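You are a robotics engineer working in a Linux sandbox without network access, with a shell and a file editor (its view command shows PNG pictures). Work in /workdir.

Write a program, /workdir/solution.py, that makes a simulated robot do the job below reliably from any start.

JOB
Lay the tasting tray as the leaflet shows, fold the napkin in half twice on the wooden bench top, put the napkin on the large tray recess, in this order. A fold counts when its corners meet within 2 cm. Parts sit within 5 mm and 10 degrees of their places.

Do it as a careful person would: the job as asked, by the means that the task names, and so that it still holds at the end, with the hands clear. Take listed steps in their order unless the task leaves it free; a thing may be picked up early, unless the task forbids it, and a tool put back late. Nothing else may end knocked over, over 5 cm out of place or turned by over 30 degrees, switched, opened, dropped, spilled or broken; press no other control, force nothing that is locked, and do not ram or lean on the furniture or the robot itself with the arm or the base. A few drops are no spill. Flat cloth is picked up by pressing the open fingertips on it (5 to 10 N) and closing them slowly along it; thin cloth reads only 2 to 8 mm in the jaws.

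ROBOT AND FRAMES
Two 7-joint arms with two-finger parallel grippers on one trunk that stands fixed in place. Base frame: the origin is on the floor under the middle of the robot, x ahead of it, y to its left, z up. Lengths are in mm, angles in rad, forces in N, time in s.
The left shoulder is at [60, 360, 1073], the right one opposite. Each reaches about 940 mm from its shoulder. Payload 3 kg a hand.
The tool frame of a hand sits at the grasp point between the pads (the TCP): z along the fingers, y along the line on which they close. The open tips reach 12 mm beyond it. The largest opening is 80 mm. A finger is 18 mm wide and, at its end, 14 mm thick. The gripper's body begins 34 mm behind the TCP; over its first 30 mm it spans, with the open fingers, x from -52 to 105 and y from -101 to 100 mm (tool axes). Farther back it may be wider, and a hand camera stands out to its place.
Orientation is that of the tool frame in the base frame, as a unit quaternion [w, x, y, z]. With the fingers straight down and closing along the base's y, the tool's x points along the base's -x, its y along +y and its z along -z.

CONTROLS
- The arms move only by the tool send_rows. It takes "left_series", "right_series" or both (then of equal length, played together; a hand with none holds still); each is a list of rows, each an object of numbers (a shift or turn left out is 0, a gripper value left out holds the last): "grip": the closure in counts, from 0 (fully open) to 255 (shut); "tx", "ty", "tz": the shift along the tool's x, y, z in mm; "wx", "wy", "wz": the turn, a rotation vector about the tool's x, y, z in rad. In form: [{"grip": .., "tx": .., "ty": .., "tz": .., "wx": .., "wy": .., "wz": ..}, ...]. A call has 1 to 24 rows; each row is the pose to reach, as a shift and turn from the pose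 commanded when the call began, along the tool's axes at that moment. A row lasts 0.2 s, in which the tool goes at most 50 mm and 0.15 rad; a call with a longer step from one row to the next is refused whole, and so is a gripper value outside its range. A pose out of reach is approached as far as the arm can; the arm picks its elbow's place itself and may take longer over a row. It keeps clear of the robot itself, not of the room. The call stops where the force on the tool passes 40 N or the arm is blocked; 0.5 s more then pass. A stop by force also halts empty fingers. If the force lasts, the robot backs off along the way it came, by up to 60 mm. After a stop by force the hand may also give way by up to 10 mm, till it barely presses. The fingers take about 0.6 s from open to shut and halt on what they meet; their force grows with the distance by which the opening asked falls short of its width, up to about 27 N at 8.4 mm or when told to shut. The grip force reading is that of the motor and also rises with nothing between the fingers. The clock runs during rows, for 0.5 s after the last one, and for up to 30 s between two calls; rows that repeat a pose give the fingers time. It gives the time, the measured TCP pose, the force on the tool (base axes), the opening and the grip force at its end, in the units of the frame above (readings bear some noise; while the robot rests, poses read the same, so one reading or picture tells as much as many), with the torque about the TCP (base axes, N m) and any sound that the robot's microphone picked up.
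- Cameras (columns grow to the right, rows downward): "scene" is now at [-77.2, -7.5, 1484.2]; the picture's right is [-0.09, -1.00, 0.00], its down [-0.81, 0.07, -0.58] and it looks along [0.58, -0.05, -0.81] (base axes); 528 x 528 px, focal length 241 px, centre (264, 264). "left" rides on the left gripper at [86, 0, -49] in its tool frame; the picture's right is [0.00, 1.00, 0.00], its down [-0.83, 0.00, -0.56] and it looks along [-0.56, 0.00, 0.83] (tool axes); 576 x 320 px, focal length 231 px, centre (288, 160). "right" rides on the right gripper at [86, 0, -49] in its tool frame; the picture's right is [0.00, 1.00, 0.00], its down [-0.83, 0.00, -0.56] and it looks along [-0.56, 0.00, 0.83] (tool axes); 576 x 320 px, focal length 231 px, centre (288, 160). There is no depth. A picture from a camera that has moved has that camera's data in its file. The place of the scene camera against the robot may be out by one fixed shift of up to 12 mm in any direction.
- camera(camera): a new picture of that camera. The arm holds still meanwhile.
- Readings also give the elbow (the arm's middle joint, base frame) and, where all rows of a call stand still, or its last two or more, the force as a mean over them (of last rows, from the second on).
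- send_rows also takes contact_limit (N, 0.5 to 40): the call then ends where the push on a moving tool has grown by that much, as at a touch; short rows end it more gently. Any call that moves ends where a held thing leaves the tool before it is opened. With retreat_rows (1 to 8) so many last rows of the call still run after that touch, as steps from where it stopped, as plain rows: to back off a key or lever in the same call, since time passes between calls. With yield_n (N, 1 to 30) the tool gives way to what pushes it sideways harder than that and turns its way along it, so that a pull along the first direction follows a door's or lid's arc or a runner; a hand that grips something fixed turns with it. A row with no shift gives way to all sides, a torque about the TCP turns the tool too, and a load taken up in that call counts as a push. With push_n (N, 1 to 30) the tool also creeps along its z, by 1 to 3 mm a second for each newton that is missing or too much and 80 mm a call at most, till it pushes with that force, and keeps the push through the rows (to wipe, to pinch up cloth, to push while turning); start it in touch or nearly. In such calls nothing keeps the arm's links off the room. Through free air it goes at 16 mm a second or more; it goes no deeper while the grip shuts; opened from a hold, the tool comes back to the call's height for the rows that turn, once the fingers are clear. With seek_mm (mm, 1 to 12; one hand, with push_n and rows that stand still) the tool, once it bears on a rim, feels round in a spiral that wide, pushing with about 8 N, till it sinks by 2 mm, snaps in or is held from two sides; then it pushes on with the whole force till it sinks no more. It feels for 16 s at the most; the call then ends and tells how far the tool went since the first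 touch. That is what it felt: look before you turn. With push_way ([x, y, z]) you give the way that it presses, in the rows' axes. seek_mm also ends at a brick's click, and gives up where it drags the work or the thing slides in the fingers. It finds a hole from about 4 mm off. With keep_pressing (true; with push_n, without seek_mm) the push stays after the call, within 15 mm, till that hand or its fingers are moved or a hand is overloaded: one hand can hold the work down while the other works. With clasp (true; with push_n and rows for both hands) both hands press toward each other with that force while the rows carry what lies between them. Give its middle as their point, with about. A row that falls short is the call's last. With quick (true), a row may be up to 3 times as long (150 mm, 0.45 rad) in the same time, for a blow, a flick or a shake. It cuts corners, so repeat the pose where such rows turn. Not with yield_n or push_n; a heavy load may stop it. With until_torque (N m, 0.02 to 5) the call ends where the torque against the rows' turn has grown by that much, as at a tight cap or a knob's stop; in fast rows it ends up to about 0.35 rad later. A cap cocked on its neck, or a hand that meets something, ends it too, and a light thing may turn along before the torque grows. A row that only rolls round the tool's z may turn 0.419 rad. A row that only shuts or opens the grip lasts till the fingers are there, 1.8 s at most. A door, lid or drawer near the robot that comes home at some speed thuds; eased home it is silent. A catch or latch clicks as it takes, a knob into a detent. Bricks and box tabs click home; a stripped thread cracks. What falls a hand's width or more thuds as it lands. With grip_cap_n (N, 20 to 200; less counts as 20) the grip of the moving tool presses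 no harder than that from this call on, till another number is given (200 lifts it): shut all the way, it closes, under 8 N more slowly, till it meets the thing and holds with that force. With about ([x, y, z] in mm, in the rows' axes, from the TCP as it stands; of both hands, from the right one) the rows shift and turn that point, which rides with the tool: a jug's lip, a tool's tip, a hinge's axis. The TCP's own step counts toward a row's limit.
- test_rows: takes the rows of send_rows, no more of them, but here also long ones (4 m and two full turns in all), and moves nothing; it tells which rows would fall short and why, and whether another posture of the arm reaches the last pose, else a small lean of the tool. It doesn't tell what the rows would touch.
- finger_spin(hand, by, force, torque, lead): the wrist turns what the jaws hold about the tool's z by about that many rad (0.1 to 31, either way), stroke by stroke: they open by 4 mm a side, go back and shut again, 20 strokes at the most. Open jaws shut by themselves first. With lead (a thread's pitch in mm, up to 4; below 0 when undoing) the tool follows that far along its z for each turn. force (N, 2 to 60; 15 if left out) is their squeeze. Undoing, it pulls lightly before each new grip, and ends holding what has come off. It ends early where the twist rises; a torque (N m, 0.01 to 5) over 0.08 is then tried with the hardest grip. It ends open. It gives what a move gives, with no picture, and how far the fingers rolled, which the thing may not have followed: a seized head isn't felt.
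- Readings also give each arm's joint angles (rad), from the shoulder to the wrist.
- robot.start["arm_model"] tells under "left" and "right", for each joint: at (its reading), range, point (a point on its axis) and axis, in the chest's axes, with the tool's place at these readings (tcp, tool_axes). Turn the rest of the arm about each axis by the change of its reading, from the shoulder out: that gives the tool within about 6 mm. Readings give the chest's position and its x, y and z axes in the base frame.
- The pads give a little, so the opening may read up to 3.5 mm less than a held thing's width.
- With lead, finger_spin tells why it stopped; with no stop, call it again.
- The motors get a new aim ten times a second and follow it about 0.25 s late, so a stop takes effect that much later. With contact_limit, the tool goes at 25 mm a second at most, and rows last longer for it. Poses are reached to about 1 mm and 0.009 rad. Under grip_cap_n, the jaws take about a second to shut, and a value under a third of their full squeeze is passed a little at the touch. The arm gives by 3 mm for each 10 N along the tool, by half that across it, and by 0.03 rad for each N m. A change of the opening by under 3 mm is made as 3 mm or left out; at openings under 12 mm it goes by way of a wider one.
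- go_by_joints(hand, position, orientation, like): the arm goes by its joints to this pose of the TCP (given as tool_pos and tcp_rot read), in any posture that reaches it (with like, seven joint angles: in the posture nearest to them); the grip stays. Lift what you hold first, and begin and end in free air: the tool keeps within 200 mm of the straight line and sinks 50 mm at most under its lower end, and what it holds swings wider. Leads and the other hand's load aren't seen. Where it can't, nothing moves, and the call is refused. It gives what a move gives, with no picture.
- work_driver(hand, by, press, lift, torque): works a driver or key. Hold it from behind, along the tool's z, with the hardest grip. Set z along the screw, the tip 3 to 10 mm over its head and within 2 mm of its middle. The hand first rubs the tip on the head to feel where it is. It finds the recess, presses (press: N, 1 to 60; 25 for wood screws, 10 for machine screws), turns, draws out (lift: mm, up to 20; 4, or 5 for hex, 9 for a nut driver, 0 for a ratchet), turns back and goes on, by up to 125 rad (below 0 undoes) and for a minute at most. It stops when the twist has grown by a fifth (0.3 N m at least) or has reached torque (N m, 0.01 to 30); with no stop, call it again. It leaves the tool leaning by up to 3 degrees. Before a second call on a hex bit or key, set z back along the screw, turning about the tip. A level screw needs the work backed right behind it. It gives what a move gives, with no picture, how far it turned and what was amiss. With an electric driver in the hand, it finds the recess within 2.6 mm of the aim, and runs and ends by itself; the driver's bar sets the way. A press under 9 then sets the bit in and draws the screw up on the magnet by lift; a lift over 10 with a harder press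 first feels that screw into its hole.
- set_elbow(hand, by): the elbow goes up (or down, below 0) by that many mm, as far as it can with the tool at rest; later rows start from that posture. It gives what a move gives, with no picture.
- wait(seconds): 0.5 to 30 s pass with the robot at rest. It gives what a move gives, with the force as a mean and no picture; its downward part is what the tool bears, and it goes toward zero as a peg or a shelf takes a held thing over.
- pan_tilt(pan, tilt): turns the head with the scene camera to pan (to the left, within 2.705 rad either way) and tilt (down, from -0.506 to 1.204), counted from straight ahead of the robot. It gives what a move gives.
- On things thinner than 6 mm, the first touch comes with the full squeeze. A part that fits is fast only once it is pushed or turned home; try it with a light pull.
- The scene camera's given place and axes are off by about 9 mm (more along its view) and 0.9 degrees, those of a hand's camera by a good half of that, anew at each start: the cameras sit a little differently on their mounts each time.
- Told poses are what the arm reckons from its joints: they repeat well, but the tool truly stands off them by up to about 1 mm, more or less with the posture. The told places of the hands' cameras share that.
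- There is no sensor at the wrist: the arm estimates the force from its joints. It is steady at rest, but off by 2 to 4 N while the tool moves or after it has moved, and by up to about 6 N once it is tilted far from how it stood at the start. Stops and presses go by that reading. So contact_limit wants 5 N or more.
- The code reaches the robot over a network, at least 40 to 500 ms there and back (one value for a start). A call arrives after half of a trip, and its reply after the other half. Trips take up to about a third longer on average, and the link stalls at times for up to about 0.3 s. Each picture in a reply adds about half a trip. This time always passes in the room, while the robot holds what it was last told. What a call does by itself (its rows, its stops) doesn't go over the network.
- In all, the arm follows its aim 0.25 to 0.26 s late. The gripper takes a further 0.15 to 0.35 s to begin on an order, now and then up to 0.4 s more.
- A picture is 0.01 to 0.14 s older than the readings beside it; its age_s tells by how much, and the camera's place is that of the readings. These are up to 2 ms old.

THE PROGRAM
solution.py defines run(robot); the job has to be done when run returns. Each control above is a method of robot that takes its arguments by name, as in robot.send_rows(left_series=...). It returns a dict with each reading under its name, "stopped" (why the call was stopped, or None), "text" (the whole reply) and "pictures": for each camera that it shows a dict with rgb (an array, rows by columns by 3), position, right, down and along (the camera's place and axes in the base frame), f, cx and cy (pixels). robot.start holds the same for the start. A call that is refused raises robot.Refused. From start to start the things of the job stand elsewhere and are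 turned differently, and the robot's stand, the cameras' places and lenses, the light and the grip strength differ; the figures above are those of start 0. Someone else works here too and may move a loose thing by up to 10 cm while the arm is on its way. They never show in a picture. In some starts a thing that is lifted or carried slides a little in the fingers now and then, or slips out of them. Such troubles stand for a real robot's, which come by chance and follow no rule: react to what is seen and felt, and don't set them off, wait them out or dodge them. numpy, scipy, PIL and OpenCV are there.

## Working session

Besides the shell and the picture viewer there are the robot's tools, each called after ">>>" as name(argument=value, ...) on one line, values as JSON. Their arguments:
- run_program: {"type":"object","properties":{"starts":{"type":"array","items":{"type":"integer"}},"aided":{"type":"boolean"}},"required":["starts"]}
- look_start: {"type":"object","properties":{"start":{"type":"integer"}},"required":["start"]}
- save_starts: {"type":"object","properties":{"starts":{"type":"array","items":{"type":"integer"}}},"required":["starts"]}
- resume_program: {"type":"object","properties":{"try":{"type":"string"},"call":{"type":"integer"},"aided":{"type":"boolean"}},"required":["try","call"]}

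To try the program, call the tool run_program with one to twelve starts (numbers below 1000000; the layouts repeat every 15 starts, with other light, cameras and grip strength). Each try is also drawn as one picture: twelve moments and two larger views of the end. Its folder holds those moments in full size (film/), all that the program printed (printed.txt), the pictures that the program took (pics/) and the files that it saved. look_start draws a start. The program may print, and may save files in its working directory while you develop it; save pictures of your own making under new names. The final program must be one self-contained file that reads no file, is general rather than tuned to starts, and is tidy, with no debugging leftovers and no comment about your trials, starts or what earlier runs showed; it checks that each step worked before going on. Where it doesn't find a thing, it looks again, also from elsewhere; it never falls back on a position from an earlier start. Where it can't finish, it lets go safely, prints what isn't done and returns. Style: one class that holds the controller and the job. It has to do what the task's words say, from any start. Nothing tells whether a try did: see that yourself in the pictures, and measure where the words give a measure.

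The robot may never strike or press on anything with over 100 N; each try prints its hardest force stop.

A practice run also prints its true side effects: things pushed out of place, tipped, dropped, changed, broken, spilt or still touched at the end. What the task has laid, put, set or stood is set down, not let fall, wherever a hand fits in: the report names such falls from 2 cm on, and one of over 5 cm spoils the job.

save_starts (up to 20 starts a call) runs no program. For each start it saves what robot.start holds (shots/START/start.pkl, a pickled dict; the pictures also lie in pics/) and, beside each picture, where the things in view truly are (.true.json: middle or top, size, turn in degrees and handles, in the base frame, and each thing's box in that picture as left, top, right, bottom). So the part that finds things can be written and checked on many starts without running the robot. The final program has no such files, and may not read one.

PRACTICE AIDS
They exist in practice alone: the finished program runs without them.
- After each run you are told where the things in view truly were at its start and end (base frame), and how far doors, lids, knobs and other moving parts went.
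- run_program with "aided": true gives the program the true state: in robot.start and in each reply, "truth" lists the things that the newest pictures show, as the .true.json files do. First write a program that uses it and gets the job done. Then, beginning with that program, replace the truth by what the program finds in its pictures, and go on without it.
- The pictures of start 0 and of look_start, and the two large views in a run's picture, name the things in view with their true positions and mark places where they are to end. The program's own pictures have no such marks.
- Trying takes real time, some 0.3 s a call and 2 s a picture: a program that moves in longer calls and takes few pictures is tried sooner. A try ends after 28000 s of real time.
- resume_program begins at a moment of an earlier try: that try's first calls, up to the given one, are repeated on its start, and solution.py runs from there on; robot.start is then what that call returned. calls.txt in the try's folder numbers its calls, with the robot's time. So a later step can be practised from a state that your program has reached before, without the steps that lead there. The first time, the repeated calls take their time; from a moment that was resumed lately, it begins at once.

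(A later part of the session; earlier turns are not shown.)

```bash
cd /workdir/dev; cat rs.py e_log.py e_cloth.py e_q.py; python3 rs.py 054 | cut -c1-260 | head -150
```

```text
import sys,glob,re
# rs.py RUN: the napkin's story, short
for d in sorted(glob.glob('/workdir/runs/'+sys.argv[1]+'*'),key=lambda s:int(s.split('start')[-1].split('_')[0])):
    L=open(d+'/log.txt').read().split('\n'); k=[i for i,l in enumerate(L) if 'LAID' in l]
    out='== '+d.split('/')[-1]+(' TRAYFAIL' if k and 'Traceback' in ' '.join(L[:k[0]]) else '')+' '
    for l in L[k[0] if k else 0:]:
        w=re.sub(r'\s+',' ',l).replace('[ ','[').replace(', ',',').replace('array','').split(' ')
        if len(w)<2: continue
        t,r=w[0],' '.join(w[2:])
        if w[1]=='pinch': out+=' P('+re.sub(r'[lr] y\S+ p\S+ gap ','',r)[:-1]+')'
        elif w[1]=='caught': out+=' C(%s)'%' '.join(w[4:])
        elif w[1]=='stretch': out+=' S'+w[4]
        elif w[1]=='STEP' and w[2]=='draw_tail': out+=' TAIL'
        elif w[1]=='NOTE': out+=' !'+r[:40]
        elif w[1] in('STOP','SHORT'): out+=' '+w[1]
        elif w[1]=='MARK' and w[2]=='tips': out+=' K'+' '.join(w[3:5])
        elif w[1]=='MARK' and (len(sys.argv)<3 or re.search(sys.argv[2],r)): out+='\n'+t+' '+r
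        elif 'Error' in l: out+='\n'+l
    print(out)


import pickle, traceback, time, os
np.set_printoptions(precision=1, suppress=True, linewidth=170)
class Dev(TastingJob):
    out = None
    def log(self, *a):
        if Dev.out is None: Dev.out = open('log.txt', 'w')
        print('%.0f' % self.state['clock'], *a, file=Dev.out, flush=True)
    def shoot(self, hand):
        o = self.robot.camera(camera=hand)
        v = self.as_view(hand, o['pictures'][hand], self.pose(hand), self.gap(hand))
        v.truth = o.get('truth', [])
        self.last_truth = v.truth
        self.shots = getattr(self, 'shots', [])
        import inspect
        tag = '/'.join(f.function for f in inspect.stack()[1:5] if f.function not in ('look_at', 'wrapped', 'run', '<listcomp>', '<module>', '_run_code', '_run_module_as_main'))
        v.index = len(self.shots)
        self.shots.append(dict(hand=hand, pic=o['pictures'][hand], tool=v.tool, gap=v.gap, truth=v.truth, tag=tag, clock=self.state['clock'],
                               tray=None if self.tray is None else self.tray.copy(), other=self.pose('left' if hand == 'right' else 'right')))
        nap = [t for t in v.truth if t['name'] == 'napkin']
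        if nap and getattr(self, 'show_napkin', False): self.log('   shot', v.index, hand, tag, np.array(nap[0]['own_corners']).astype(int).tolist(), nap[0]['lies_open'])
        return v
    def call(self, control, **a):
        ok = super().call(control, **a)
        if not ok: self.log('  STOP', self.state['stopped'][:70].replace('the force on the tool','F').replace('stopped in ','').replace('changed by as much as','chg'), 'z', [(round(float(self.pose(h)[0][2]),1), self.state[h+'_force']) for h in self.HANDS if h+'_series' in a])
        extra = [x for x in self.state['text'].split('\n') if not x.startswith(('left', 'right', 'chest', 'head', 'clock', 'stopped'))]
        extra = [x for x in extra if x.strip() and 'stops so far' not in x and 'picture' not in x]
        if extra: self.log('  TEXT', str(extra)[:160])
        return ok
    def truth_of(self, part):
        key = {'cake': 'petit', 'fork': 'fork', 'card': 'card'}[part.kind]
        c = part.place + (27 * part.rot[:, 0] if part.kind == 'fork' else -4.4 * part.rot[:, 2] if part.kind == 'card' else 0)
        T = [t for t in self.last_truth if key in t['name']]
        if not T: return ''
        t = min(T, key=lambda t: np.linalg.norm(t['centre'] - c))
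        return 'err %s yaw %.0f tilt %s/%.0f' % (c - t['centre'], self.wrap(self.heading(part.rot[:, 0]) - t['yaw'] - 90, 90), t['tilt'], np.degrees(np.arccos(min(1, part.rot[2, 2]))))
    def inspect(self, slot):
        p = super().inspect(slot); self.log('inspect', slot, p.place, '%.2f' % p.support, self.truth_of(p)); return p
    def search_for(self, slot):
        self.log('search', slot); super().search_for(slot)
    def pick(self, slot, hand, plan):
        ok = super().pick(slot, hand, plan)
        self.log('pick', slot, hand, ok, 'cost %.1f' % plan.cost, plan.hold[0], 'pitch %.0f' % np.degrees(np.arcsin(plan.hold[1][2, 0])), 'lean', plan.lean, 'gap', self.gap(hand), self.state[hand + '_grasp_force']); return ok
    def put_down(self, slot, hand, plan, relay):
        h = plan.hold[0].copy()
        try: r = super().put_down(slot, hand, plan, relay)
        except self.Trouble as e: self.log('TROUBLE', e); raise
        if np.abs(h - plan.hold[0]).max() > 1: self.log('  HOLD changed', slot, h, plan.hold[0])
        return r
    def route(self, slot, hand, hold, place, rot):
        t = time.process_time(); w = super().route(slot, hand, hold, place, rot)
        top = max(p[2] for p, _ in w) - self.bench - hold[0][2] - self.STANCE[self.loose[slot].kind]
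        self.log('  route', slot, len(w), 'top %.0f' % top, 'HIGH' if top > 45 else '', 'cpu %.1f' % (time.process_time() - t)); return w
    def carry(self, slot, hand, hold, place, rot):
        try: super().carry(slot, hand, hold, place, rot)
        finally:
            if 'truth' in self.robot.start:
                self.shoot(hand); self.log('  carried', slot, self.gap(hand), self.truth_of(self.held_part(hand, self.loose[slot], hold)))
    def set_gap(self, hand, gap, rows=1, **k):
        if gap == 14 and self.lane is None and 'truth' in self.robot.start:
            self.shoot(hand); t=[t for t in self.last_truth if 'card' in t['name']]
            if t: self.log('  card before release', self.to_tray(t[0]['centre']), t[0]['tilt'], self.to_tray(self.pose(hand)[0]))
        return super().set_gap(hand, gap, rows, **k)
    def follow(self, paths, **k):
        ok = super().follow(paths, **k)
        if not ok and not self.state['stopped']: self.log('  SHORT', {h: (self.pose(h)[0], p[-1][0], self.joints(h)) for h, p in paths.items()})
        return ok
    def measure_seated(self, slot, views):
        part, ok = super().measure_seated(slot, views)
        self.log('seated', slot, ok, part.place - self.seat(slot).place, '%.2f' % part.support, self.truth_of(part)); return part, ok
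    def dump(self):
        pickle.dump(dict(shots=getattr(self, 'shots', []), mount=self.mount, tray=self.tray, wood=self.wood, laid=self.laid, extra=getattr(self, 'extra', None), model=self.model, more=getattr(self, 'more', {})), open('dump.pkl', 'wb'))


class Cl(Dev):
    show_napkin = False
    def note(self, t): self.log('NOTE', t)
    def own(self):
        nap = [t for t in getattr(self, 'last_truth', []) if t['name'] == 'napkin']
        return np.array(nap[0]['own_corners'], float) if nap else None
    def held_corner(self, hand):
        C = self.own()
        if C is None: return ''
        d = np.linalg.norm(C - self.pose(hand)[0], axis=1); k = np.argsort(d)
        return 'c%d@%.0f' % (k[0], d[k[0]]) + (' c%d@%.0f' % (k[1], d[k[1]]) if d[k[1]] < 70 else '')
    def snap(self, tag):
        if 'truth' not in self.robot.start and not getattr(self, 'aided', False): return
        o = self.robot.camera(camera='scene')
        self.more = getattr(self, 'more', {}); self.scenes = getattr(self, 'scenes', [])
        self.scenes.append((tag, self.state['clock'], o['pictures']['scene'], o.get('truth', [])))
        if any(t['name'] == 'napkin' for t in o.get('truth', [])): self.last_truth = o['truth']
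        self.extra = self.scenes
        self.log('SNAP', tag, self.corner_list())
    def pinch(self, *a, **aims):
        ok = super().pinch(*a, **aims)
        for hand in aims:
            self.shoot(hand)
        self.log('pinch', *['%s y%.0f p%.0f gap %.1f %s;' % (h[0], self.yaw_of(h), np.degrees(np.arcsin(-self.pose(h)[1][2, 0])), self.gap(h), self.held_corner(h)) for h in aims])
        return ok
    def touch_down(self, poses):
        super().touch_down(poses)
        self.log('touch', [(round(self.pose(h)[0][2] - p[2], 1), self.state[h + '_force'][2]) for h, (p, R) in poses.items()])
    def farthest_corner(self, o, way):
        c = super().farthest_corner(o, way); C = self.own()
        t = '' if C is None else 'c%d@%.0f' % (np.argmin(np.linalg.norm(C[:, :2] - c.tip, axis=1)), np.linalg.norm(C[:, :2] - c.tip, axis=1).min())
        self.log('corner', c.tip.round(), '%.0f open %.0f blunt %.0f' % (self.heading(c.inward), c.opening, c.blunt), c.sure, c.clean, t); return c
    def hanging_shape(self):
        S = super().hanging_shape(); C = self.own(); p = S[S[:, 2] < S[:, 2].min() + 4].mean(0); top = self.pose('left')[0]
        self.log('hangs', (p - top).round(), '' if C is None else (C[np.argsort(C[:, 2])[:2]] - p).round().tolist()); return S
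    def catch_tip(self):
        super().catch_tip(); self.shoot('right')
        self.log('caught', self.gap('right'), 'y%.0f' % self.yaw_of('right'), self.held_corner('right'))
    def stretch(self, most):
        a = self.span(); s = super().stretch(most); self.log('stretch %.0f -> %.0f of %.0f' % (a, s, most)); return s
    def survey_bench(self):
        super().survey_bench(); self.log('lane', self.lane.origin, '%.1f' % self.lane.yaw); self.more = dict(getattr(self, 'more', {}), lane=self.lane)
    def call(self, control, **a):
        if 'contact_limit' in a and self.lane is not None:
            ok = TastingJob.call(self, control, **a)
            if not ok and 'passed its limit' in self.state['stopped']: self.log('  STOP 40', self.state['stopped'][:60])
            return ok
        q = self.joints(a['hand']) if control == 'set_elbow' else None
        ok = super().call(control, **a)
        if q is not None: self.log('elbow', a['hand'][0], q[:3], self.joints(a['hand'])[:3])
        if control == 'wait' and self.lane is not None: self.snap('hang')
        return ok
    def corner_list(self, lane=None):
        C = self.own()
        if C is None: return ''
        return ' '.join('%d,%d,%d' % tuple(c) for c in np.c_[self.on_lane(C[:, :2], lane), C[:, 2] - 740].round().astype(int))
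    def pairs(self, n):
        C = self.own()
        return '' if C is None else np.sort(np.linalg.norm(C[:, None] - C, axis=-1)[np.triu_indices(4, 1)])[:n].round().astype(int)
    def is_folded(self, o, long):
        r = self.rectangle(o); ok = super().is_folded(o, long)
        self.log('MARK folded', int(long), ok, '%.0fx%.0f fill %.2f' % (r.long, r.short, r.fill), self.pairs(2 if long > 200 else 6), self.corner_list()); return ok
    def final(self):
        self.take_turn('left'); self.set_gap('left', 80)
        v = self.look_at('left', self.from_tray((0, 102, 0)), 330, 0, 0, (0, 10, 20, 30))
        t = [t for t in v.truth if t['name'] == 'napkin']
        if t: self.log('MARK final', (self.to_tray(t[0]['centre']) - [0, 102.3, 0]).round(), self.pairs(6))
    def middle_holds(self, o):
        m = super().middle_holds(o)
        self.log('MARK middles', m and self.on_lane(np.array(m[0])).round().astype(int).tolist(), self.corner_list()); return m
    def hem_holds(self, o):
        m = super().hem_holds(o)
        self.log('MARK hem', m and self.on_lane(np.array(m[0])).round().astype(int).tolist(), self.corner_list()); return m
    def spread_napkin(self, o):
        self.log('MARK spread'); super().spread_napkin(o)
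    redo = 0
    def is_neat_strip(self, o, leeway):
        ok = super().is_neat_strip(o, leeway)
        if self.rectangle(o).short < 185: self.log('MARK flaws', self.strip_flaws(o), ok)
        self.redo -= 1
        return ok and self.redo < 0
    def draw_tail(self, hand):
        self.log('STEP draw_tail', hand); super().draw_tail(hand)
    def second_fold(self, *a):
        self.log('STEP second_fold'); super().second_fold(*a); self.snap('f2'); self.log('MARK f2 done', self.corner_list(self.strip))
    def flatten_corner(self, *a):
        self.snap('f2'); self.log('MARK f2 released', self.pairs(6), self.corner_list(self.strip)); super().flatten_corner(*a)
    def strip_at_brink(self):
        s = self.strip = super().strip_at_brink(); self.log('MARK strip', '%.1f len %.0f over %.0f sides %.0f %.0f' % (s.yaw, s.length, s.overhang, s.side, s.far_side), self.corner_list(s)); return s
    def far_corner(self, o, s):
        n = super().far_corner(o, s)
        if self.has_cloth('left'): self.log('MARK far', n, 'gap', self.gap('left'), self.corner_list(s))
        return n
    def carry_napkin(self, *a):
        self.log('STEP carry_napkin'); return super().carry_napkin(*a)
    def square_at(self, *a):
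        o = super().square_at(*a); r = self.rectangle(o)
        self.log('MARK square', (self.to_tray(np.r_[r.middle, 0])[:2] - [0, 102.3]).round(), '%.0f %.0fx%.0f' % (self.wrap(r.yaw - self.tray[3], 90), r.long, r.short), self.pairs(6)); return o
    def see_corner(self, near):
        c = super().see_corner(near); C = self.own()
        if C is not None:
            k = np.argsort(np.linalg.norm(C[:, :2] - c.tip, axis=1))[:2]; F = self.turn('z', self.heading(c.inward))[:2, :2]
            self.log('MARK tips', self.on_lane(c.tip).round(), 'open %.0f' % c.opening, *['c%d %s z%.0f' % (i, ((C[i, :2] - c.tip) @ F).round().astype(int), C[i, 2] - 740) for i in k])
        return c


def run(robot):
    j = Cl(robot)
    try:
        for view in j.calibrate():
            j.note_parts(view)
        for slot in j.CAKES + ("card",):
            if slot not in j.loose: j.search_for(slot)
        for slot in j.CAKES + ("card",):
            if j.to_tray(j.loose[slot].place)[1] > 150: j.lay(slot)
        j.log('LAID')
        j.redo = 1; j.ROUNDS = 8
        j.do_napkin()
        j.final()
    except Exception:
        j.log(traceback.format_exc())
    try: j.hands_clear()
    except Exception: j.log(traceback.format_exc())
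    j.dump()
== 054_start15 
286 spread P(1.9 c3@56) C(c1@29) S369 K[103. -56.] P(1.9 c0@19) S253
428 hem [[77,134],[80,-125]] 238,151,15 246,-157,1 38,-149,7 36,160,2 P(1.6 c3@38; 1.8 c2@35)
491 middles [[149,127],[158,-132]] -16,145,-4 2,-169,2 234,-153,6 216,156,3 P(29.8 c3@100; 1.8 c2@69) !the pinch at the napkin's edge caught no
530 middles [[149,126],[146,-138]] -8,155,4 -12,-159,1 216,-162,7 228,150,4 P(1.8 c3@71; 1.9 c2@71)
587 folded 311 True 319x156 fill 0.96 [3 4] 24,159,5 28,-156,11 30,-158,9 26,156,2
587 flaws [4.8 -3.2 -2.3] True
587 hem [[67,130],[70,-134]] 24,159,5 28,-156,11 30,-158,9 26,156,2 P(1.6 c0@23 c3@44; 1.6 c1@40 c2@40)
650 middles [[149,135],[159,-123]] 208,164,6 206,-143,6 2,-156,3 -6,157,2 P(1.8 c0@58; 1.8 c1@46)
707 folded 311 True 318x157 fill 0.97 [2 2] 26,157,4 26,-155,10 24,-155,11 24,156,5
707 flaws [6. -3.4 -2. ] True
741 strip 1.5 len 288 over 16 sides 76 76 289,77,4 -16,77,-17 -18,79,-15 288,78,5
761 far [289.1 77.7] gap 2.4 288,76,4 224,78,57 229,81,56 287,77,5
767 f2 released [2 5 9 10 14 14] 289,76,1 298,78,3 302,81,1 288,78,2
779 f2 done 289,77,1 298,78,2 302,81,1 288,78,2
786 folded 155 True 166x160 fill 0.92 [2 5 9 10 14 14] 286,66,1 296,67,2 300,70,1 286,67,2
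806 square [-122. 269.] 1 163x162 [2 5 9 10 14 14] P(1.6 c3@156)
849 square [-5. 6.] 8 165x164 [2 4 5 10 11 11]
849 folded 155 True 165x164 fill 0.92 [2 4 5 10 11 11] 164,-242,10 160,-244,13 154,-235,11 162,-243,11
862 square [-0. 2.] 1 165x163 [2 4 6 10 11 11]
862 folded 155 True 165x163 fill 0.92 [2 4 6 10 11 11] 178,-236,10 172,-237,13 170,-228,11 176,-237,11
872 final [-5. 1. 4.] [2 4 6 10 11 11]
== 054_start16  STOP STOP
== 054_start17 
259 spread P(2.2 c2@54) C(c0@30 c1@68) S320 K[178. 16.] P(1.9 c3@12 c2@60) S293
421 hem [[36,126],[71,-130]] 207,-121,4 38,-159,1 -4,148,13 247,168,18 P(1.9 c2@40; 1.9 c1@36)
487 middles [[156,128],[162,-124]] 7,-153,1 243,-147,2 208,161,12 1,152,1 P(1.7 c2@51; 1.9 c1@72)
549 folded 311 True 321x155 fill 0.97 [3 19] 28,-147,1 26,-145,1 40,170,2 24,159,1
549 flaws [9.2 -3.7 -0.7] True
549 hem [[68,135],[70,-124]] 28,-147,1 26,-145,1 40,170,2 24,159,1 STOP P(30.0 c2@76; 30.2 c0@76) !the pinch at the napkin's edge caught no
588 folded 311 True 320x156 fill 0.95 [11 24] 32,-152,5 28,-142,1 41,169,2 22,155,1
588 flaws [8.7 -1.3 -1.8] True
623 strip 2.7 len 280 over 17 sides 79 78 -13,79,-16 -5,82,-10 296,63,2 280,82,1
640 strip 1.3 len 285 over 13 sides 79 79 -11,81,-3 -1,82,0 301,65,2 285,83,1
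662 far [288.4 79.9] gap 2.2 212,83,46 212,84,42 302,64,2 286,82,1
670 f2 released [7 9 13 24 29 35] 286,85,7 277,85,6 304,63,1 289,82,1
682 f2 done 286,85,6 277,86,5 304,64,1 289,82,1
689 folded 155 True 161x158 fill 0.92 [7 9 13 23 28 34] 285,73,6 276,73,5 303,52,1 288,70,1
711 square [-139. 268.] 1 166x163 [7 10 14 24 28 36] P(1.2 c1@148)
762 square [-11. 28.] 1 180x173 [6 23 28 53 57 73]
762 folded 155 False 180x173 fill 0.87 [6 23 28 53 57 73] 163,-205,18 163,-258,15 185,-188,16 166,-201,15 !the napkin has come unfolded
774 folded 155 False 185x178 fill 0.87 [6 23 28 53 57 73] 163,-205,18 163,-258,15 185,-188,16 166,-201,15
774 hem None 163,-205,18 163,-258,15 185,-188,16 166,-201,15
774 spread !the napkin is out of reach
786 spread !the napkin is out of reach
== 054_start19 
281 spread P(2.2 c2@54) C(c0@27) S386 K[164. -41.] P(2.0 c3@11 c1@14) S264
408 hem [[37,135],[83,-120]] 343,-96,24 54,-152,1 -1,159,1 315,158,6 P(2.2 c2@38; 1.5 c1@37)
471 middles [[144,128],[143,-133]] -17,-159,-5 216,-152,2 212,157,2 -16,154,-7 P(1.8 c2@59; 2.0 c1@65)
522 folded 311 True 322x161 fill 0.96 [18 23] 27,-158,8 43,-153,1 43,163,1 22,154,1
522 flaws [10.6 5.8 -4. ] True
522 hem [[64,130],[69,-129]] 27,-158,8 43,-153,1 43,163,1 22,154,1 P(1.5 c3@38 c2@39; 1.8 c0@31 c1@33)
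582 middles [[142,125],[154,-136]] 206,-152,4 -2,-164,1 -17,147,-3 205,156,2 P(2.0 c3@63; 2.0 c0@47)
637 folded 311 True 318x160 fill 0.96 [1 5] 28,-156,7 26,-152,6 23,159,1 23,158,1
637 flaws [7.2 -6.5 -1. ] True
669 strip 2.8 len 288 over 14 sides 75 75 -10,76,-20 -12,79,-13 291,77,1 290,76,1
688 far [290.3 76.3] gap 10.3 209,73,56 209,78,54 291,77,1 290,76,1
695 f2 released [1 4 5 6 9 9] 294,80,4 297,82,3 291,76,2 290,76,1
707 f2 done 294,80,4 297,82,3 291,77,2 290,76,1
714 folded 155 True 163x160 fill 0.94 [2 4 5 6 8 9] 290,76,4 293,78,3 287,73,2 286,72,1
733 square [-99. 263.] -4 162x161 [1 5 6 7 9 10] P(29.7 c0@169) P(2.0 c0@146)
792 square [-1. -10.] -5 161x160 [1 5 6 12 13 13]
792 folded 155 True 161x160 fill 0.95 [1 5 6 12 13 13] 165,-237,13 168,-225,14 172,-226,11 172,-227,10
803 square [0. -0.] -1 161x160 [2 6 7 12 12 14]
803 folded 155 True 161x160 fill 0.95 [2 6 7 12 12 14] 161,-234,13 162,-222,14 167,-222,11 167,-224,10
811 final [-2. 0. 3.] [2 6 7 12 12 14]
== 054_start20 
255 spread P(2.0 c2@37) C(c0@37) S362 K[162. -29.] P(2.0 c3@11 c1@24) S253
392 hem [[56,170],[31,-86]] 191,-132,27 -12,-108,-2 20,194,18 249,155,3 P(1.7 c2@43; 1.7 c1@40)
459 middles [[147,127],[151,-134]] -5,-167,2 230,-156,2 211,151,2 -11,145,5 P(1.7 c2@62; 1.7 c1@68)
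514 folded 311 True 319x158 fill 0.97 [6 9] 26,-161,10 27,-159,4 26,158,1 24,152,8
514 flaws [7.1 -1. -1.7] True
514 hem [[67,128],[67,-134]] 26,-161,10 27,-159,4 26,158,1 24,152,8 STOP P(5.9 c3@38 c2@50; 29.4 c0@71) !the pinch at the napkin's edge caught no
555 folded 311 True 317x157 fill 0.97 [5 5] 27,-159,11 28,-159,6 25,156,1 29,154,2
555 flaws [4. -2.3 -1.6] True
590 strip 1.2 len 286 over 11 sides 77 77 -17,77,-19 -8,76,-24 289,79,1 286,76,2
611 far [286.3 76.8] gap 2.6 227,77,59 208,62,65 287,78,1 285,75,2
620 f2 released [4 8 16 18 21 24] 309,78,1 303,75,5 288,79,1 285,77,2
631 f2 done 309,78,1 303,75,5 288,79,1 286,77,2
638 folded 155 True 166x160 fill 0.95 [3 8 16 17 21 23] 307,73,1 301,70,5 286,73,1 284,71,2
660 square [-119. 268.] -2 164x160 [4 7 16 18 20 23] P(1.7 c3@152)
704 square [-8. 3.] 3 168x160 [1 9 10 16 24 24]
704 folded 155 True 168x160 fill 0.94 [1 9 10 16 24 24] 168,-219,10 172,-234,13 170,-243,10 171,-243,11
717 square [-1. -0.] -0 170x161 [2 9 9 16 24 25]
717 folded 155 True 170x161 fill 0.93 [2 9 9 16 24 25] 181,-216,10 183,-232,13 181,-240,10 182,-241,11
726 final [-3. -4. 3.] [2 9 9 16 24 25]
== 054_start21 
404 spread P(2.0 c3@37) C(c2@61) S263 TAIL K[122. -55.] STOP P(30.1 c0@64) K[127. -51.] P(3.5 c0@22 c3@50) S318 K[121. -82.] P(1.9 c1@17) S223 TAIL K[96. -54.] P(1.9 c0@23) S418 K[145. -26.] P(1.8 c3@9) S322 !no two neighbouring corners were caught TAIL
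785 spread P(2.0 c2@41 c0@46) C(c3@41 c2@54) S312 TAIL !the napkin's corner is not where it was  TAIL
920 spread P(3.6 c1@47 c3@57) !the hanging tip of the napkin was not ca TAIL
1060 spread P(3.0 c2@39) C(c0@24) S272 TAIL K[111. -16.] P(2.1 c2@22) S437 K[199. -110.] P(1.3 c3@16 c1@24) S240
1277 hem None 338,-116,3 93,17,6 -21,127,2 294,136,3
1277 spread P(1.8 c3@48) C(c1@8) S397 K[127. -37.] P(2.0 c0@17 c2@45) S298
1419 hem [[67,152],[51,-107]] 272,168,36 233,-117,1 12,-133,8 28,179,3 P(29.9 c3@75; 1.7 c2@36) !the pinch at the napkin's edge caught no
1471 hem [[64,150],[61,-112]] 269,171,27 220,-118,1 26,-136,8 28,177,1 P(1.8 c3@37; 1.7 c2@31)
1539 middles [[145,127],[159,-128]] -14,150,6 9,-157,10 236,-153,10 222,159,3 P(1.7 c3@70; 1.7 c2@68)
== 054_start22 
329 spread P(2.2 c3@58) C(c1@33) S367 K[120. -80.] P(2.2 c0@19) S244
492 hem [[72,166],[24,-89]] 246,140,23 232,-123,20 -20,-107,-1 38,187,20 P(2.0 c3@32; 2.0 c2@40) SHORT !a hand that held the napkin was stopped SHORT TAIL
563 hem None 250,-14,5 46,-102,7 280,-115,0 212,-97,27
563 spread P(2.3 c1@50) C(c3@49) S335 K[147. -43.] P(2.2 c2@23) S265
710 hem [[72,135],[86,-127]] 48,-149,3 34,159,2 250,156,20 264,-95,0 P(2.0 c1@32; 1.6 c0@36)
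776 middles None 218,-152,2 222,160,6 -14,143,5 4,-164,1
776 hem [[27,119],[43,-146]] 218,-152,2 222,160,6 -14,143,5 4,-164,1 P(1.8 c2@34; 2.0 c3@39)
843 middles [[145,126],[176,-133]] 22,-171,7 -12,138,-1 214,161,5 216,-144,2 P(2.0 c2@62; 1.8 c3@34)
894 folded 311 True 319x159 fill 0.95 [9 16] 20,-149,3 26,163,4 32,156,2 36,-151,1
894 flaws [7. -6.2 0.7] True
894 hem [[64,135],[61,-127]] 20,-149,3 26,163,4 32,156,2 36,-151,1 P(2.0 c1@34 c2@37; 1.8 c3@35 c0@35)
962 middles [[146,124],[163,-138]] 216,-153,2 224,157,5 -12,142,3 10,-168,1 P(2.0 c1@74; 1.8 c0@48)
== 054_start23 
359 spread P(6.2 c2@46) C(c0@24) S307 TAIL K[76. 4.] P(2.0 c2@18) S439 K[142. -53.] P(1.7 c3@12) S280
604 hem [[24,160],[30,-106]] 154,-110,3 -6,-129,-24 -16,185,-1 260,168,19 P(1.9 c2@39; 1.0 c1@49)
681 middles [[153,118],[177,-137]] 22,-180,14 200,-146,1 212,163,1 -8,125,-10 P(1.7 c2@59; 1.6 c1@18)
740 folded 311 False 334x167 fill 0.90 [23 36] 28,-166,12 38,-149,1 36,164,1 6,144,1
740 flaws [22.9 4.6 -8.6] False
740 hem [[47,121],[67,-126]] 28,-166,12 38,-149,1 36,164,1 6,144,1 P(6.6 c2@34 c3@41; 1.7 c1@29 c0@44)
816 middles None 210,-163,22 40,-21,1 266,159,9 212,144,4
816 hem None 210,-163,22 40,-21,1 266,159,9 212,144,4
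816 spread P(1.9 c1@53) C(c3@58) S343 K[166. -9.] P(2.0 c0@17 c2@46) S299
982 hem None 258,161,26 40,96,4 248,-22,1 220,-113,4
982 spread P(1.8 c1@51) !the hanging tip of the napkin was not ca TAIL
1121 spread P(1.8 c3@16) C(c0@22 c1@60) S382 K[176. -132.] !the napkin is out of reach
1232 spread P(3.5 c1@30) C(c2@45) S246 TAIL K[117. 74.] P(2.0 c0@20) S439 K[183. -61.] P(1.8 c1@12 c3@23) S303
== 054_start25 
264 spread P(2.0 c2@55) C(c0@24) S370 K[142. -17.] P(2.0 c3@14 c1@62) S285
400 hem [[25,139],[48,-121]] 231,-139,1 15,-149,3 -12,164,9 225,168,4 P(1.7 c2@38; 1.7 c1@33)
463 middles [[143,121],[159,-136]] 6,-173,1 240,-154,3 217,157,5 -14,137,-4 P(1.7 c2@69; 1.7 c1@71)
519 folded 311 True 320x158 fill 0.97 [5 5] 25,-156,5 28,-155,1 23,160,4 22,155,4
519 flaws [8.9 -1.1 -1.2] True
519 hem [[64,129],[68,-132]] 25,-156,5 28,-155,1 23,160,4 22,155,4 STOP P(30.0 c3@76; 29.7 c0@73) !the pinch at the napkin's edge caught no
567 folded 311 True 318x157 fill 0.97 [5 8] 27,-157,9 28,-155,1 23,160,5 23,155,5
567 flaws [6.7 -1.5 -1.2] True
600 strip 5.1 len 288 over 14 sides 78 78 -10,78,-20 -5,74,-23 291,79,5 286,79,6
616 strip 2.2 len 286 over 17 sides 78 79 -13,79,-13 -13,76,-14 288,80,5 283,80,6
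636 far [289.4 79.1] gap 2.3 215,80,52 208,74,55 289,79,5 285,79,6
652 f2 released [4 5 8 22 23 25] 295,79,7 283,73,25 292,79,3 288,79,3
663 f2 done 295,80,3 291,77,11 292,80,2 287,80,2
670 folded 155 True 158x157 fill 0.96 [3 5 8 9 10 10] 292,74,3 288,71,11 289,74,2 284,74,2
691 square [-130. 258.] 1 160x158 [2 5 7 9 9 10] P(1.7 c1@150)
736 square [-3. -2.] 7 161x159 [1 4 4 10 13 13]
736 folded 155 True 161x159 fill 0.93 [1 4 4 10 13 13] 166,-230,12 169,-240,19 167,-230,11 166,-234,11
748 square [0. 0.] 1 162x159 [2 4 4 10 12 12]
748 folded 155 True 162x159 fill 0.93 [2 4 4 10 12 12] 177,-219,12 179,-229,19 179,-220,11 177,-223,11
757 final [-3. 2. 4.] [2 4 4 10 12 12]
== 054_start26 
166 spread P(1.8 c3@66) C(c1@22) S360 K[85. -38.] P(2.2 c0@19) S283
301 hem [[78,148],[72,-111]] 248,164,17 226,-135,8 29,-138,1 38,173,1 P(1.8 c3@35; 1.8 c2@37)
364 middles [[148,126],[155,-135]] -14,147,-2 1,-166,4 211,-154,2 204,150,5 P(8.6 c3@55; 2.0 c2@48)
426 folded 311 True 315x157 fill 0.97 [5 6] 22,160,4 26,-153,10 26,-156,5 25,158,1
426 flaws [4.4 -4. -2.7] True
```

```bash
cd /workdir/dev; python3 rs.py 054 | cut -c1-260 | tail -n +150; cat ../runs/054_start16/log.txt | cut -c1-220 | tail -50
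```

```text
426 flaws [4.4 -4. -2.7] True
426 hem [[62,132],[66,-133]] 22,160,4 26,-153,10 26,-156,5 25,158,1 P(1.8 c0@36 c3@43; 2.2 c1@34 c2@36)
488 middles None 206,153,4 218,-143,35 236,-172,5 12,36,1
488 hem None 206,153,4 218,-143,35 236,-172,5 12,36,1
488 spread P(2.0 c3@52) C(c1@2) S365 K[164. -32.] P(2.2 c0@19 c2@40) S283
617 hem None 252,152,27 258,-134,5 128,-21,1 32,112,2
617 spread P(2.0 c3@53) C(c1@9 c2@60) S363 K[145. -142.] !a hand was stopped on its way to the nap
710 spread P(29.9 c0@98) !the pinch at the napkin's rim caught not
739 spread P(2.0 c0@53) C(c1@3) S290 TAIL K[115. -40.] P(2.0 c3@10) S425 K[199. -125.] P(2.2 c2@20) S217 TAIL K[159. -2.] P(2.0 c3@15) S421 K[193. -87.] P(2.2 c2@17 c0@18) S290
== 054_start27 
174 spread P(10.0 c3@57) C(c1@19) S364 K[85. -59.] P(2.0 c0@19) S268
310 hem [[78,136],[94,-125]] 240,158,18 251,-138,10 53,-155,1 37,159,2 P(2.0 c3@36; 1.9 c2@38)
371 middles [[149,130],[154,-132]] -7,151,7 3,-155,10 217,-153,3 229,156,4 P(1.9 c3@71; 1.9 c2@54)
425 folded 311 True 319x158 fill 0.96 [8 12] 24,157,9 28,-149,14 26,-158,7 25,155,1
425 flaws [7.2 -1.2 -2.1] True
425 hem [[66,129],[66,-134]] 24,157,9 28,-149,14 26,-158,7 25,155,1 P(1.9 c0@25 c3@45; 4.2 c1@29 c2@40)
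490 middles [[145,140],[144,-123]] 205,156,4 219,-151,9 -20,-140,-9 -8,170,1 P(29.8 c0@89; 30.3 c1@91) !the pinch at the napkin's edge caught no
533 middles [[157,138],[163,-126]] 215,149,4 216,-153,10 1,-148,1 3,164,1 P(1.9 c0@50; 1.9 c1@50)
586 folded 311 False 339x184 fill 0.86 [27 76] 25,143,2 65,-162,17 -5,-139,0 28,170,1
586 flaws [23.8 -3.3 22.6] False
586 hem [[62,134],[39,-120]] 25,143,2 65,-162,17 -5,-139,0 28,170,1 P(1.9 c0@32 c3@43; 2.0 c2@35 c1@41)
654 middles [[151,133],[155,-132]] -9,151,1 3,-155,10 215,-152,4 228,159,3 P(1.7 c3@66; 1.9 c2@68)
== 054_start29 
292 spread P(2.1 c2@56) C(c0@23) S368 K[177. -41.] P(2.1 c3@10 c1@29) S247
435 hem None 210,-115,1 257,160,5 50,168,6 231,155,27
435 spread P(1.8 c2@44) C(c0@24) S381 K[199. -57.] P(2.1 c3@12 c1@30) S262
570 hem None 310,-140,4 1,-126,9 8,72,13 303,97,23
570 spread P(7.0 c3@22) C(c1@28) S378 K[182. -79.] P(2.1 c0@23 c2@32) S244
715 hem None 328,131,27 260,-126,23 312,168,1 72,110,34
715 spread P(9.4 c3@31) C(c1@24) S372 K[87. -63.] P(1.8 c2@16) S265
848 hem [[90,144],[77,-114]] 36,-138,2 244,-146,3 230,149,18 57,167,12 P(1.8 c3@29; 1.8 c0@38)
911 middles [[142,129],[153,-131]] 234,-155,3 -1,-165,3 -12,150,5 231,152,14 P(1.8 c3@63; 1.8 c0@70)
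966 folded 311 True 323x158 fill 0.96 [7 8] 30,-162,3 26,-156,5 24,158,9 22,151,6
966 flaws [11.7 -1.5 0.4] True
966 hem [[61,127],[67,-134]] 30,-162,3 26,-156,5 24,158,9 22,151,6 P(1.8 c2@37 c3@44; 2.6 c1@27 c0@31)
1036 middles None 236,-176,18 204,-135,38 213,161,6 18,29,8
1036 hem None 236,-176,18 204,-135,38 213,161,6 18,29,8
1036 spread P(2.9 c1@76) C(c3@17) S326 K[102. -19.] P(2.1 c2@20 c0@47) S280
30 search card
46 inspect raspberry [602.2  19.1 760.9] 0.83 err [-0.8  0.1 -0.1] yaw -0 tilt 9/8
63 pick raspberry right True cost 0.0 [-0.  -0.2  6.6] pitch 0 lean 0 gap 39.5 17.2
63   route raspberry 55 top 34  cpu 0.6
73   carried raspberry 38.7 err [-0.3  0.2  2.6] yaw -0 tilt 1/0
81   STOP row 22 (right hand): F changed by as mu z [(776.1, [-0.2, -0.2, 0.9])]
90 seated raspberry True [-0.1 -0.2  0.7] 0.85 err [-1.2  0.  -0.5] yaw 0 tilt 0/2
99 inspect card [688.1 194.2 778.6] 0.96 err [-0.7  0.2  1.2] yaw 0 tilt 0/2
123 pick card right True cost 13.0 [-0.  -0.6  9.5] pitch 0 lean 21 gap 1.8 21.9
123   route card 66 top 34  cpu 0.8
130   STOP row 10 (right hand): the held thing left the tool; the comm z [(820.4, [0.8, 1.2, -0.7])]
130   carried card 0.0 err [ 33.9 -29.7  47.8] yaw 5 tilt 67/13
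130 TROUBLE the card did not get to its place in the fingers
130   card before release [-101.5  178.6   10.2] 67 [-70.1 149.   71.6]
146 search card
164 search card
186 search card
194 Traceback (most recent call last):
  File "solution.py", line 2311, in run
    if j.to_tray(j.loose[slot].place)[1] > 150: j.lay(slot)
                                                ~~~~~^^^^^^
  File "solution.py", line 1313, in lay
    self.inspect(slot)
    ~~~~~~~~~~~~^^^^^^
  File "solution.py", line 2160, in inspect
    p = super().inspect(slot); self.log('inspect', slot, p.place, '%.2f' % p.support, self.truth_of(p)); return p
  File "solution.py", line 932, in inspect
    raise self.Trouble(f"the {slot} could not be measured")
<run_path>.TastingJob.Trouble: the card could not be measured
```

```bash
cd /workdir/dev; cat mv2.py; python3 mv2.py 054 7 0.5 'hem|middles None' 2>&1 | tail -3; grep -B6 -A3 "STOP" ../runs/054_start17/log.txt | sed -n '/LAID/,$p' | head -5; grep -n -B4 -A3 "STOP" ../runs/054_start25/log.txt | tail -14 | cut -c1-200
```

```text
import sys,re
from sv import *
# mv2.py RUN cols scale regex: the survey picture before each log line that matches
ims=[];lab=[]
for d in sorted(glob.glob('/workdir/runs/'+sys.argv[1]+'*'),key=lambda s:int(s.split('start')[-1].split('_')[0])):
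    name=d.split('/')[-1]; T=[float(l.split()[0]) for l in open(d+'/log.txt') if re.search(sys.argv[4],l)][:int(sys.argv[5]) if len(sys.argv)>5 else 99]
    if not T: continue
    j,V=dump(name); o=pickle.load(open(d+'/dump.pkl','rb'))['more']['lane'].origin; last=None
    for t in T:
        v=[v for v in V if v.clock<=t+.6 and v.hand=='left'][-1]
        C=np.array([x['own_corners'] for x in v.truth if x['name']=='napkin'])
        if last is not None and C.shape==last.shape and np.abs(C-last).max()<2: continue
        last=C; ims.append(top(j,v,float(sys.argv[3]),(520,920,o[1]-210,o[1]+210))); lab.append('%s t%.0f'%(name[9:],v.clock))
sheet(ims,int(sys.argv[2]),'/tmp/a.png',lab,1); print(len(ims))
36
245 LAID
--
549 MARK flaws [ 9.2 -3.7 -0.7] True
549 corner [573. 368.] -36 open 109 blunt 1 True True c3@3
549 corner [577.  63.] 41 open 98 blunt 4 True True c0@2
21-224   carried card 1.7 err [-0.6  0.3 -1. ] yaw 0 tilt 17/17
22:234   STOP row 13 (right hand): F changed by as mu z [(798.9, [-1.4, -1.2, 0.6])]
23-238   card before release [  68.9 -101.2   34.6] 18 [ 64.3 -99.6  47.9]
24-251 seated card True [ 0.7 -1.5  1.6] 0.88 err [-1.  -0.2  1.2] yaw -0 tilt 0/3
25-251 LAID
--
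63-519 corner [575.  53.] 44 open 90 blunt 4 True True c0@4
64-519 MARK hem [[64, 129], [68, -132]] 25,-156,5 28,-155,1 23,160,4 22,155,4
65-531 elbow r [ 1.1  0.8 -0.5] [ 1.   0.8 -0.4]
66-537 touch [(np.float64(2.9), 3.3), (np.float64(2.4), 1.2)]
67:540   STOP row 7 (right hand): the held thing left the tool; the comma z [(754.6, [0.9, -0.4, 1.9]), (754.0, [1.2, -0.5, 1.0])]
68-553 pinch l y-89 p-0 gap 30.0 c3@76; r y-89 p0 gap 29.7 c0@73;
69-553 NOTE the pinch at the napkin's edge caught nothing
70-567 MARK folded 311 True 318x157 fill 0.97 [5 8] 27,-157,9 28,-155,1 23,160,5 23,155,5
```

View /tmp/a.png

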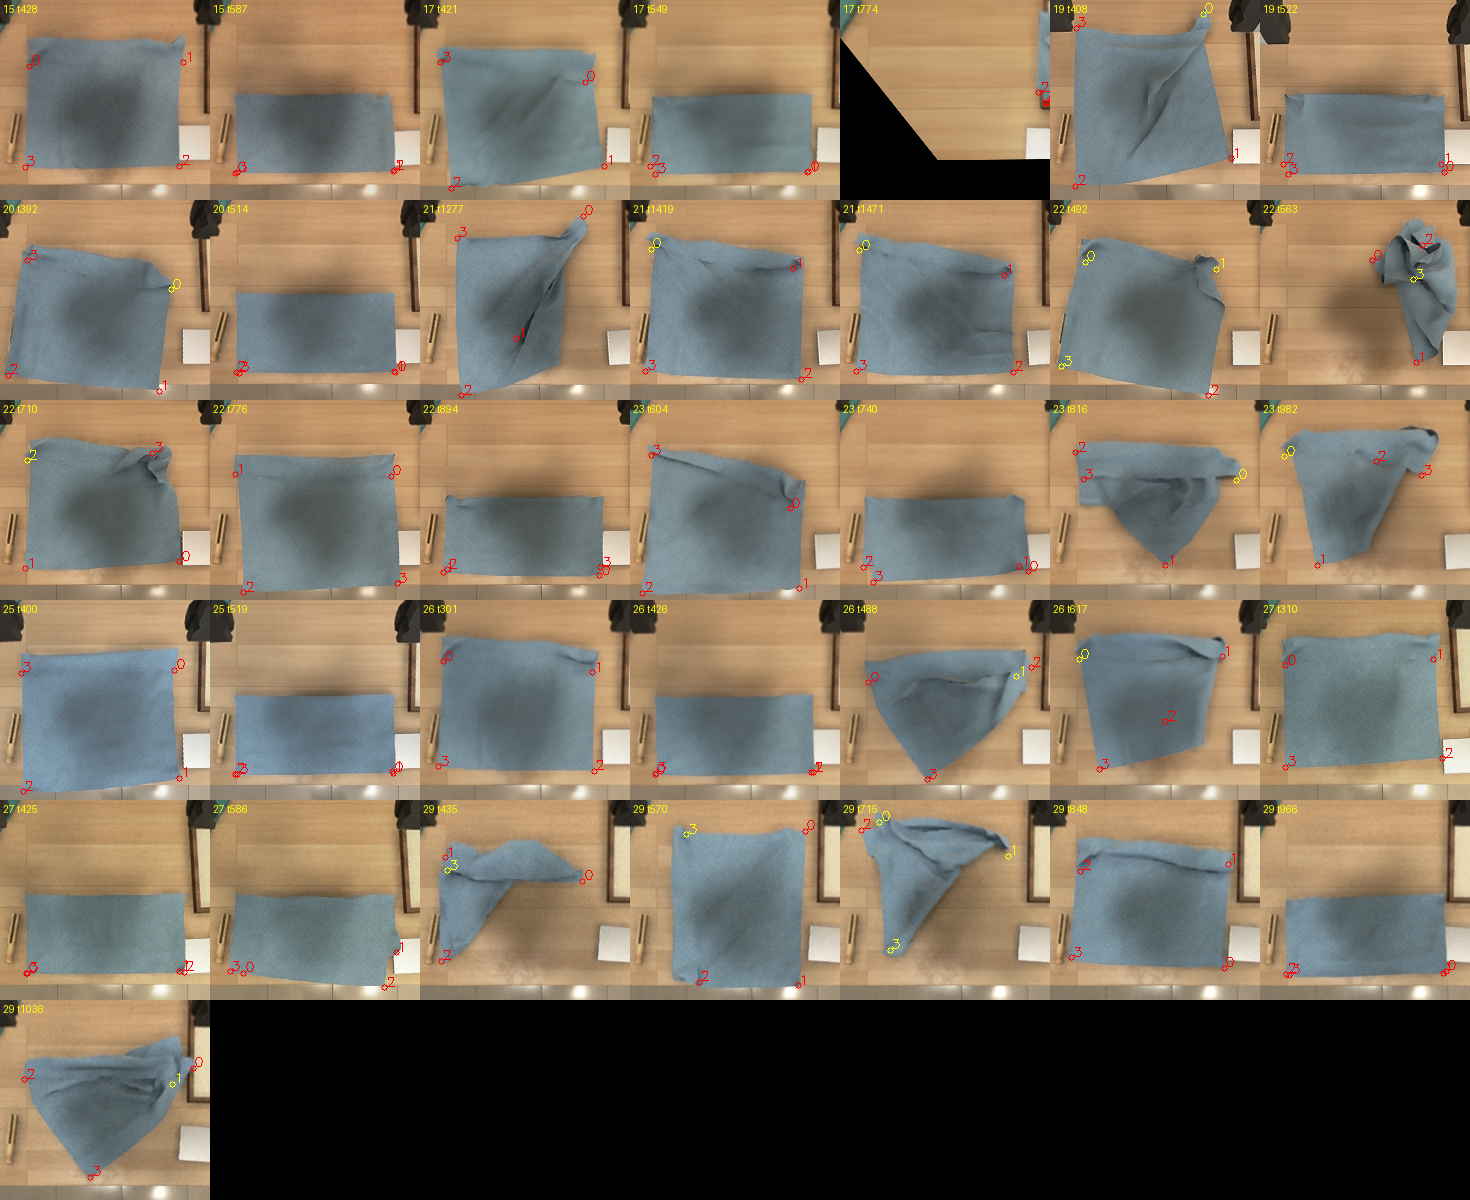

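```bash
cd /workdir/runs; grep -h "left the tool" 05[34]*/log.txt | cut -c1-200; grep -n -A3 -B3 "STOP" 054_start20/log.txt | tail -9 | cut -c1-200; grep -n "left the tool" -r 054_start25/calls.txt | cut -c1-400 | head; grep -c . 054_start25/calls.txt; awk 'NR>=1' 054_start25/calls.txt | grep -n " 53[0-9]\| 54[0-9]" | cut -c1-300 | head -20
```

```text
494   STOP row 6 (right hand): the held thing left the tool; the comma z [(782.7, [0.0, -0.2, -0.3])]
455   STOP row 4 (right hand): the held thing left the tool; the comma z [(777.7, [-1.2, 0.9, 1.8])]
432   STOP row 7 (right hand): the held thing left the tool; the comma z [(782.9, [0.0, -0.2, -0.8])]
130   STOP row 10 (right hand): the held thing left the tool; the comm z [(820.4, [0.8, 1.2, -0.7])]
571   STOP row 7 (right hand): the held thing left the tool; the comma z [(754.7, [2.1, -0.6, 1.5]), (754.1, [-1.9, 1.6, 1.3])]
536   STOP row 7 (left hand): the held thing left the tool; the comman z [(754.4, [-2.3, 0.7, -0.9]), (754.1, [-0.2, 1.7, 3.1])]
552   STOP row 9 (left hand): the held thing left the tool; the comman z [(754.4, [0.9, -0.4, 1.7])]
540   STOP row 7 (right hand): the held thing left the tool; the comma z [(754.6, [0.9, -0.4, 1.9]), (754.0, [1.2, -0.5, 1.0])]
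21-240 LAID
--
56-514 corner [578. -49.] 46 open 90 blunt 1 True True c0@2
57-514 MARK hem [[67, 128], [67, -134]] 26,-161,10 27,-159,4 26,158,1 24,152,8
58-532 touch [(np.float64(2.4), 0.0), (np.float64(2.5), 2.2)]
59:536   STOP row 7 (left hand): the held thing left the tool; the comman z [(754.4, [-2.3, 0.7, -0.9]), (754.1, [-0.2, 1.7, 3.1])]
60-540 pinch l y-90 p-0 gap 5.9 c3@38 c2@50; r y-90 p-0 gap 29.4 c0@71;
61-540 NOTE the pinch at the napkin's edge caught nothing
62-555 MARK folded 311 True 317x157 fill 0.97 [5 5] 27,-159,11 28,-159,6 25,156,1 29,154,2
404
289:289 530.4 s go_by_joints
290:290 531.4 s set_elbow
291:291 532.6 s send_rows
292:292 533.9 s send_rows
293:293 537.0 s send_rows
294:294 540.2 s send_rows
```

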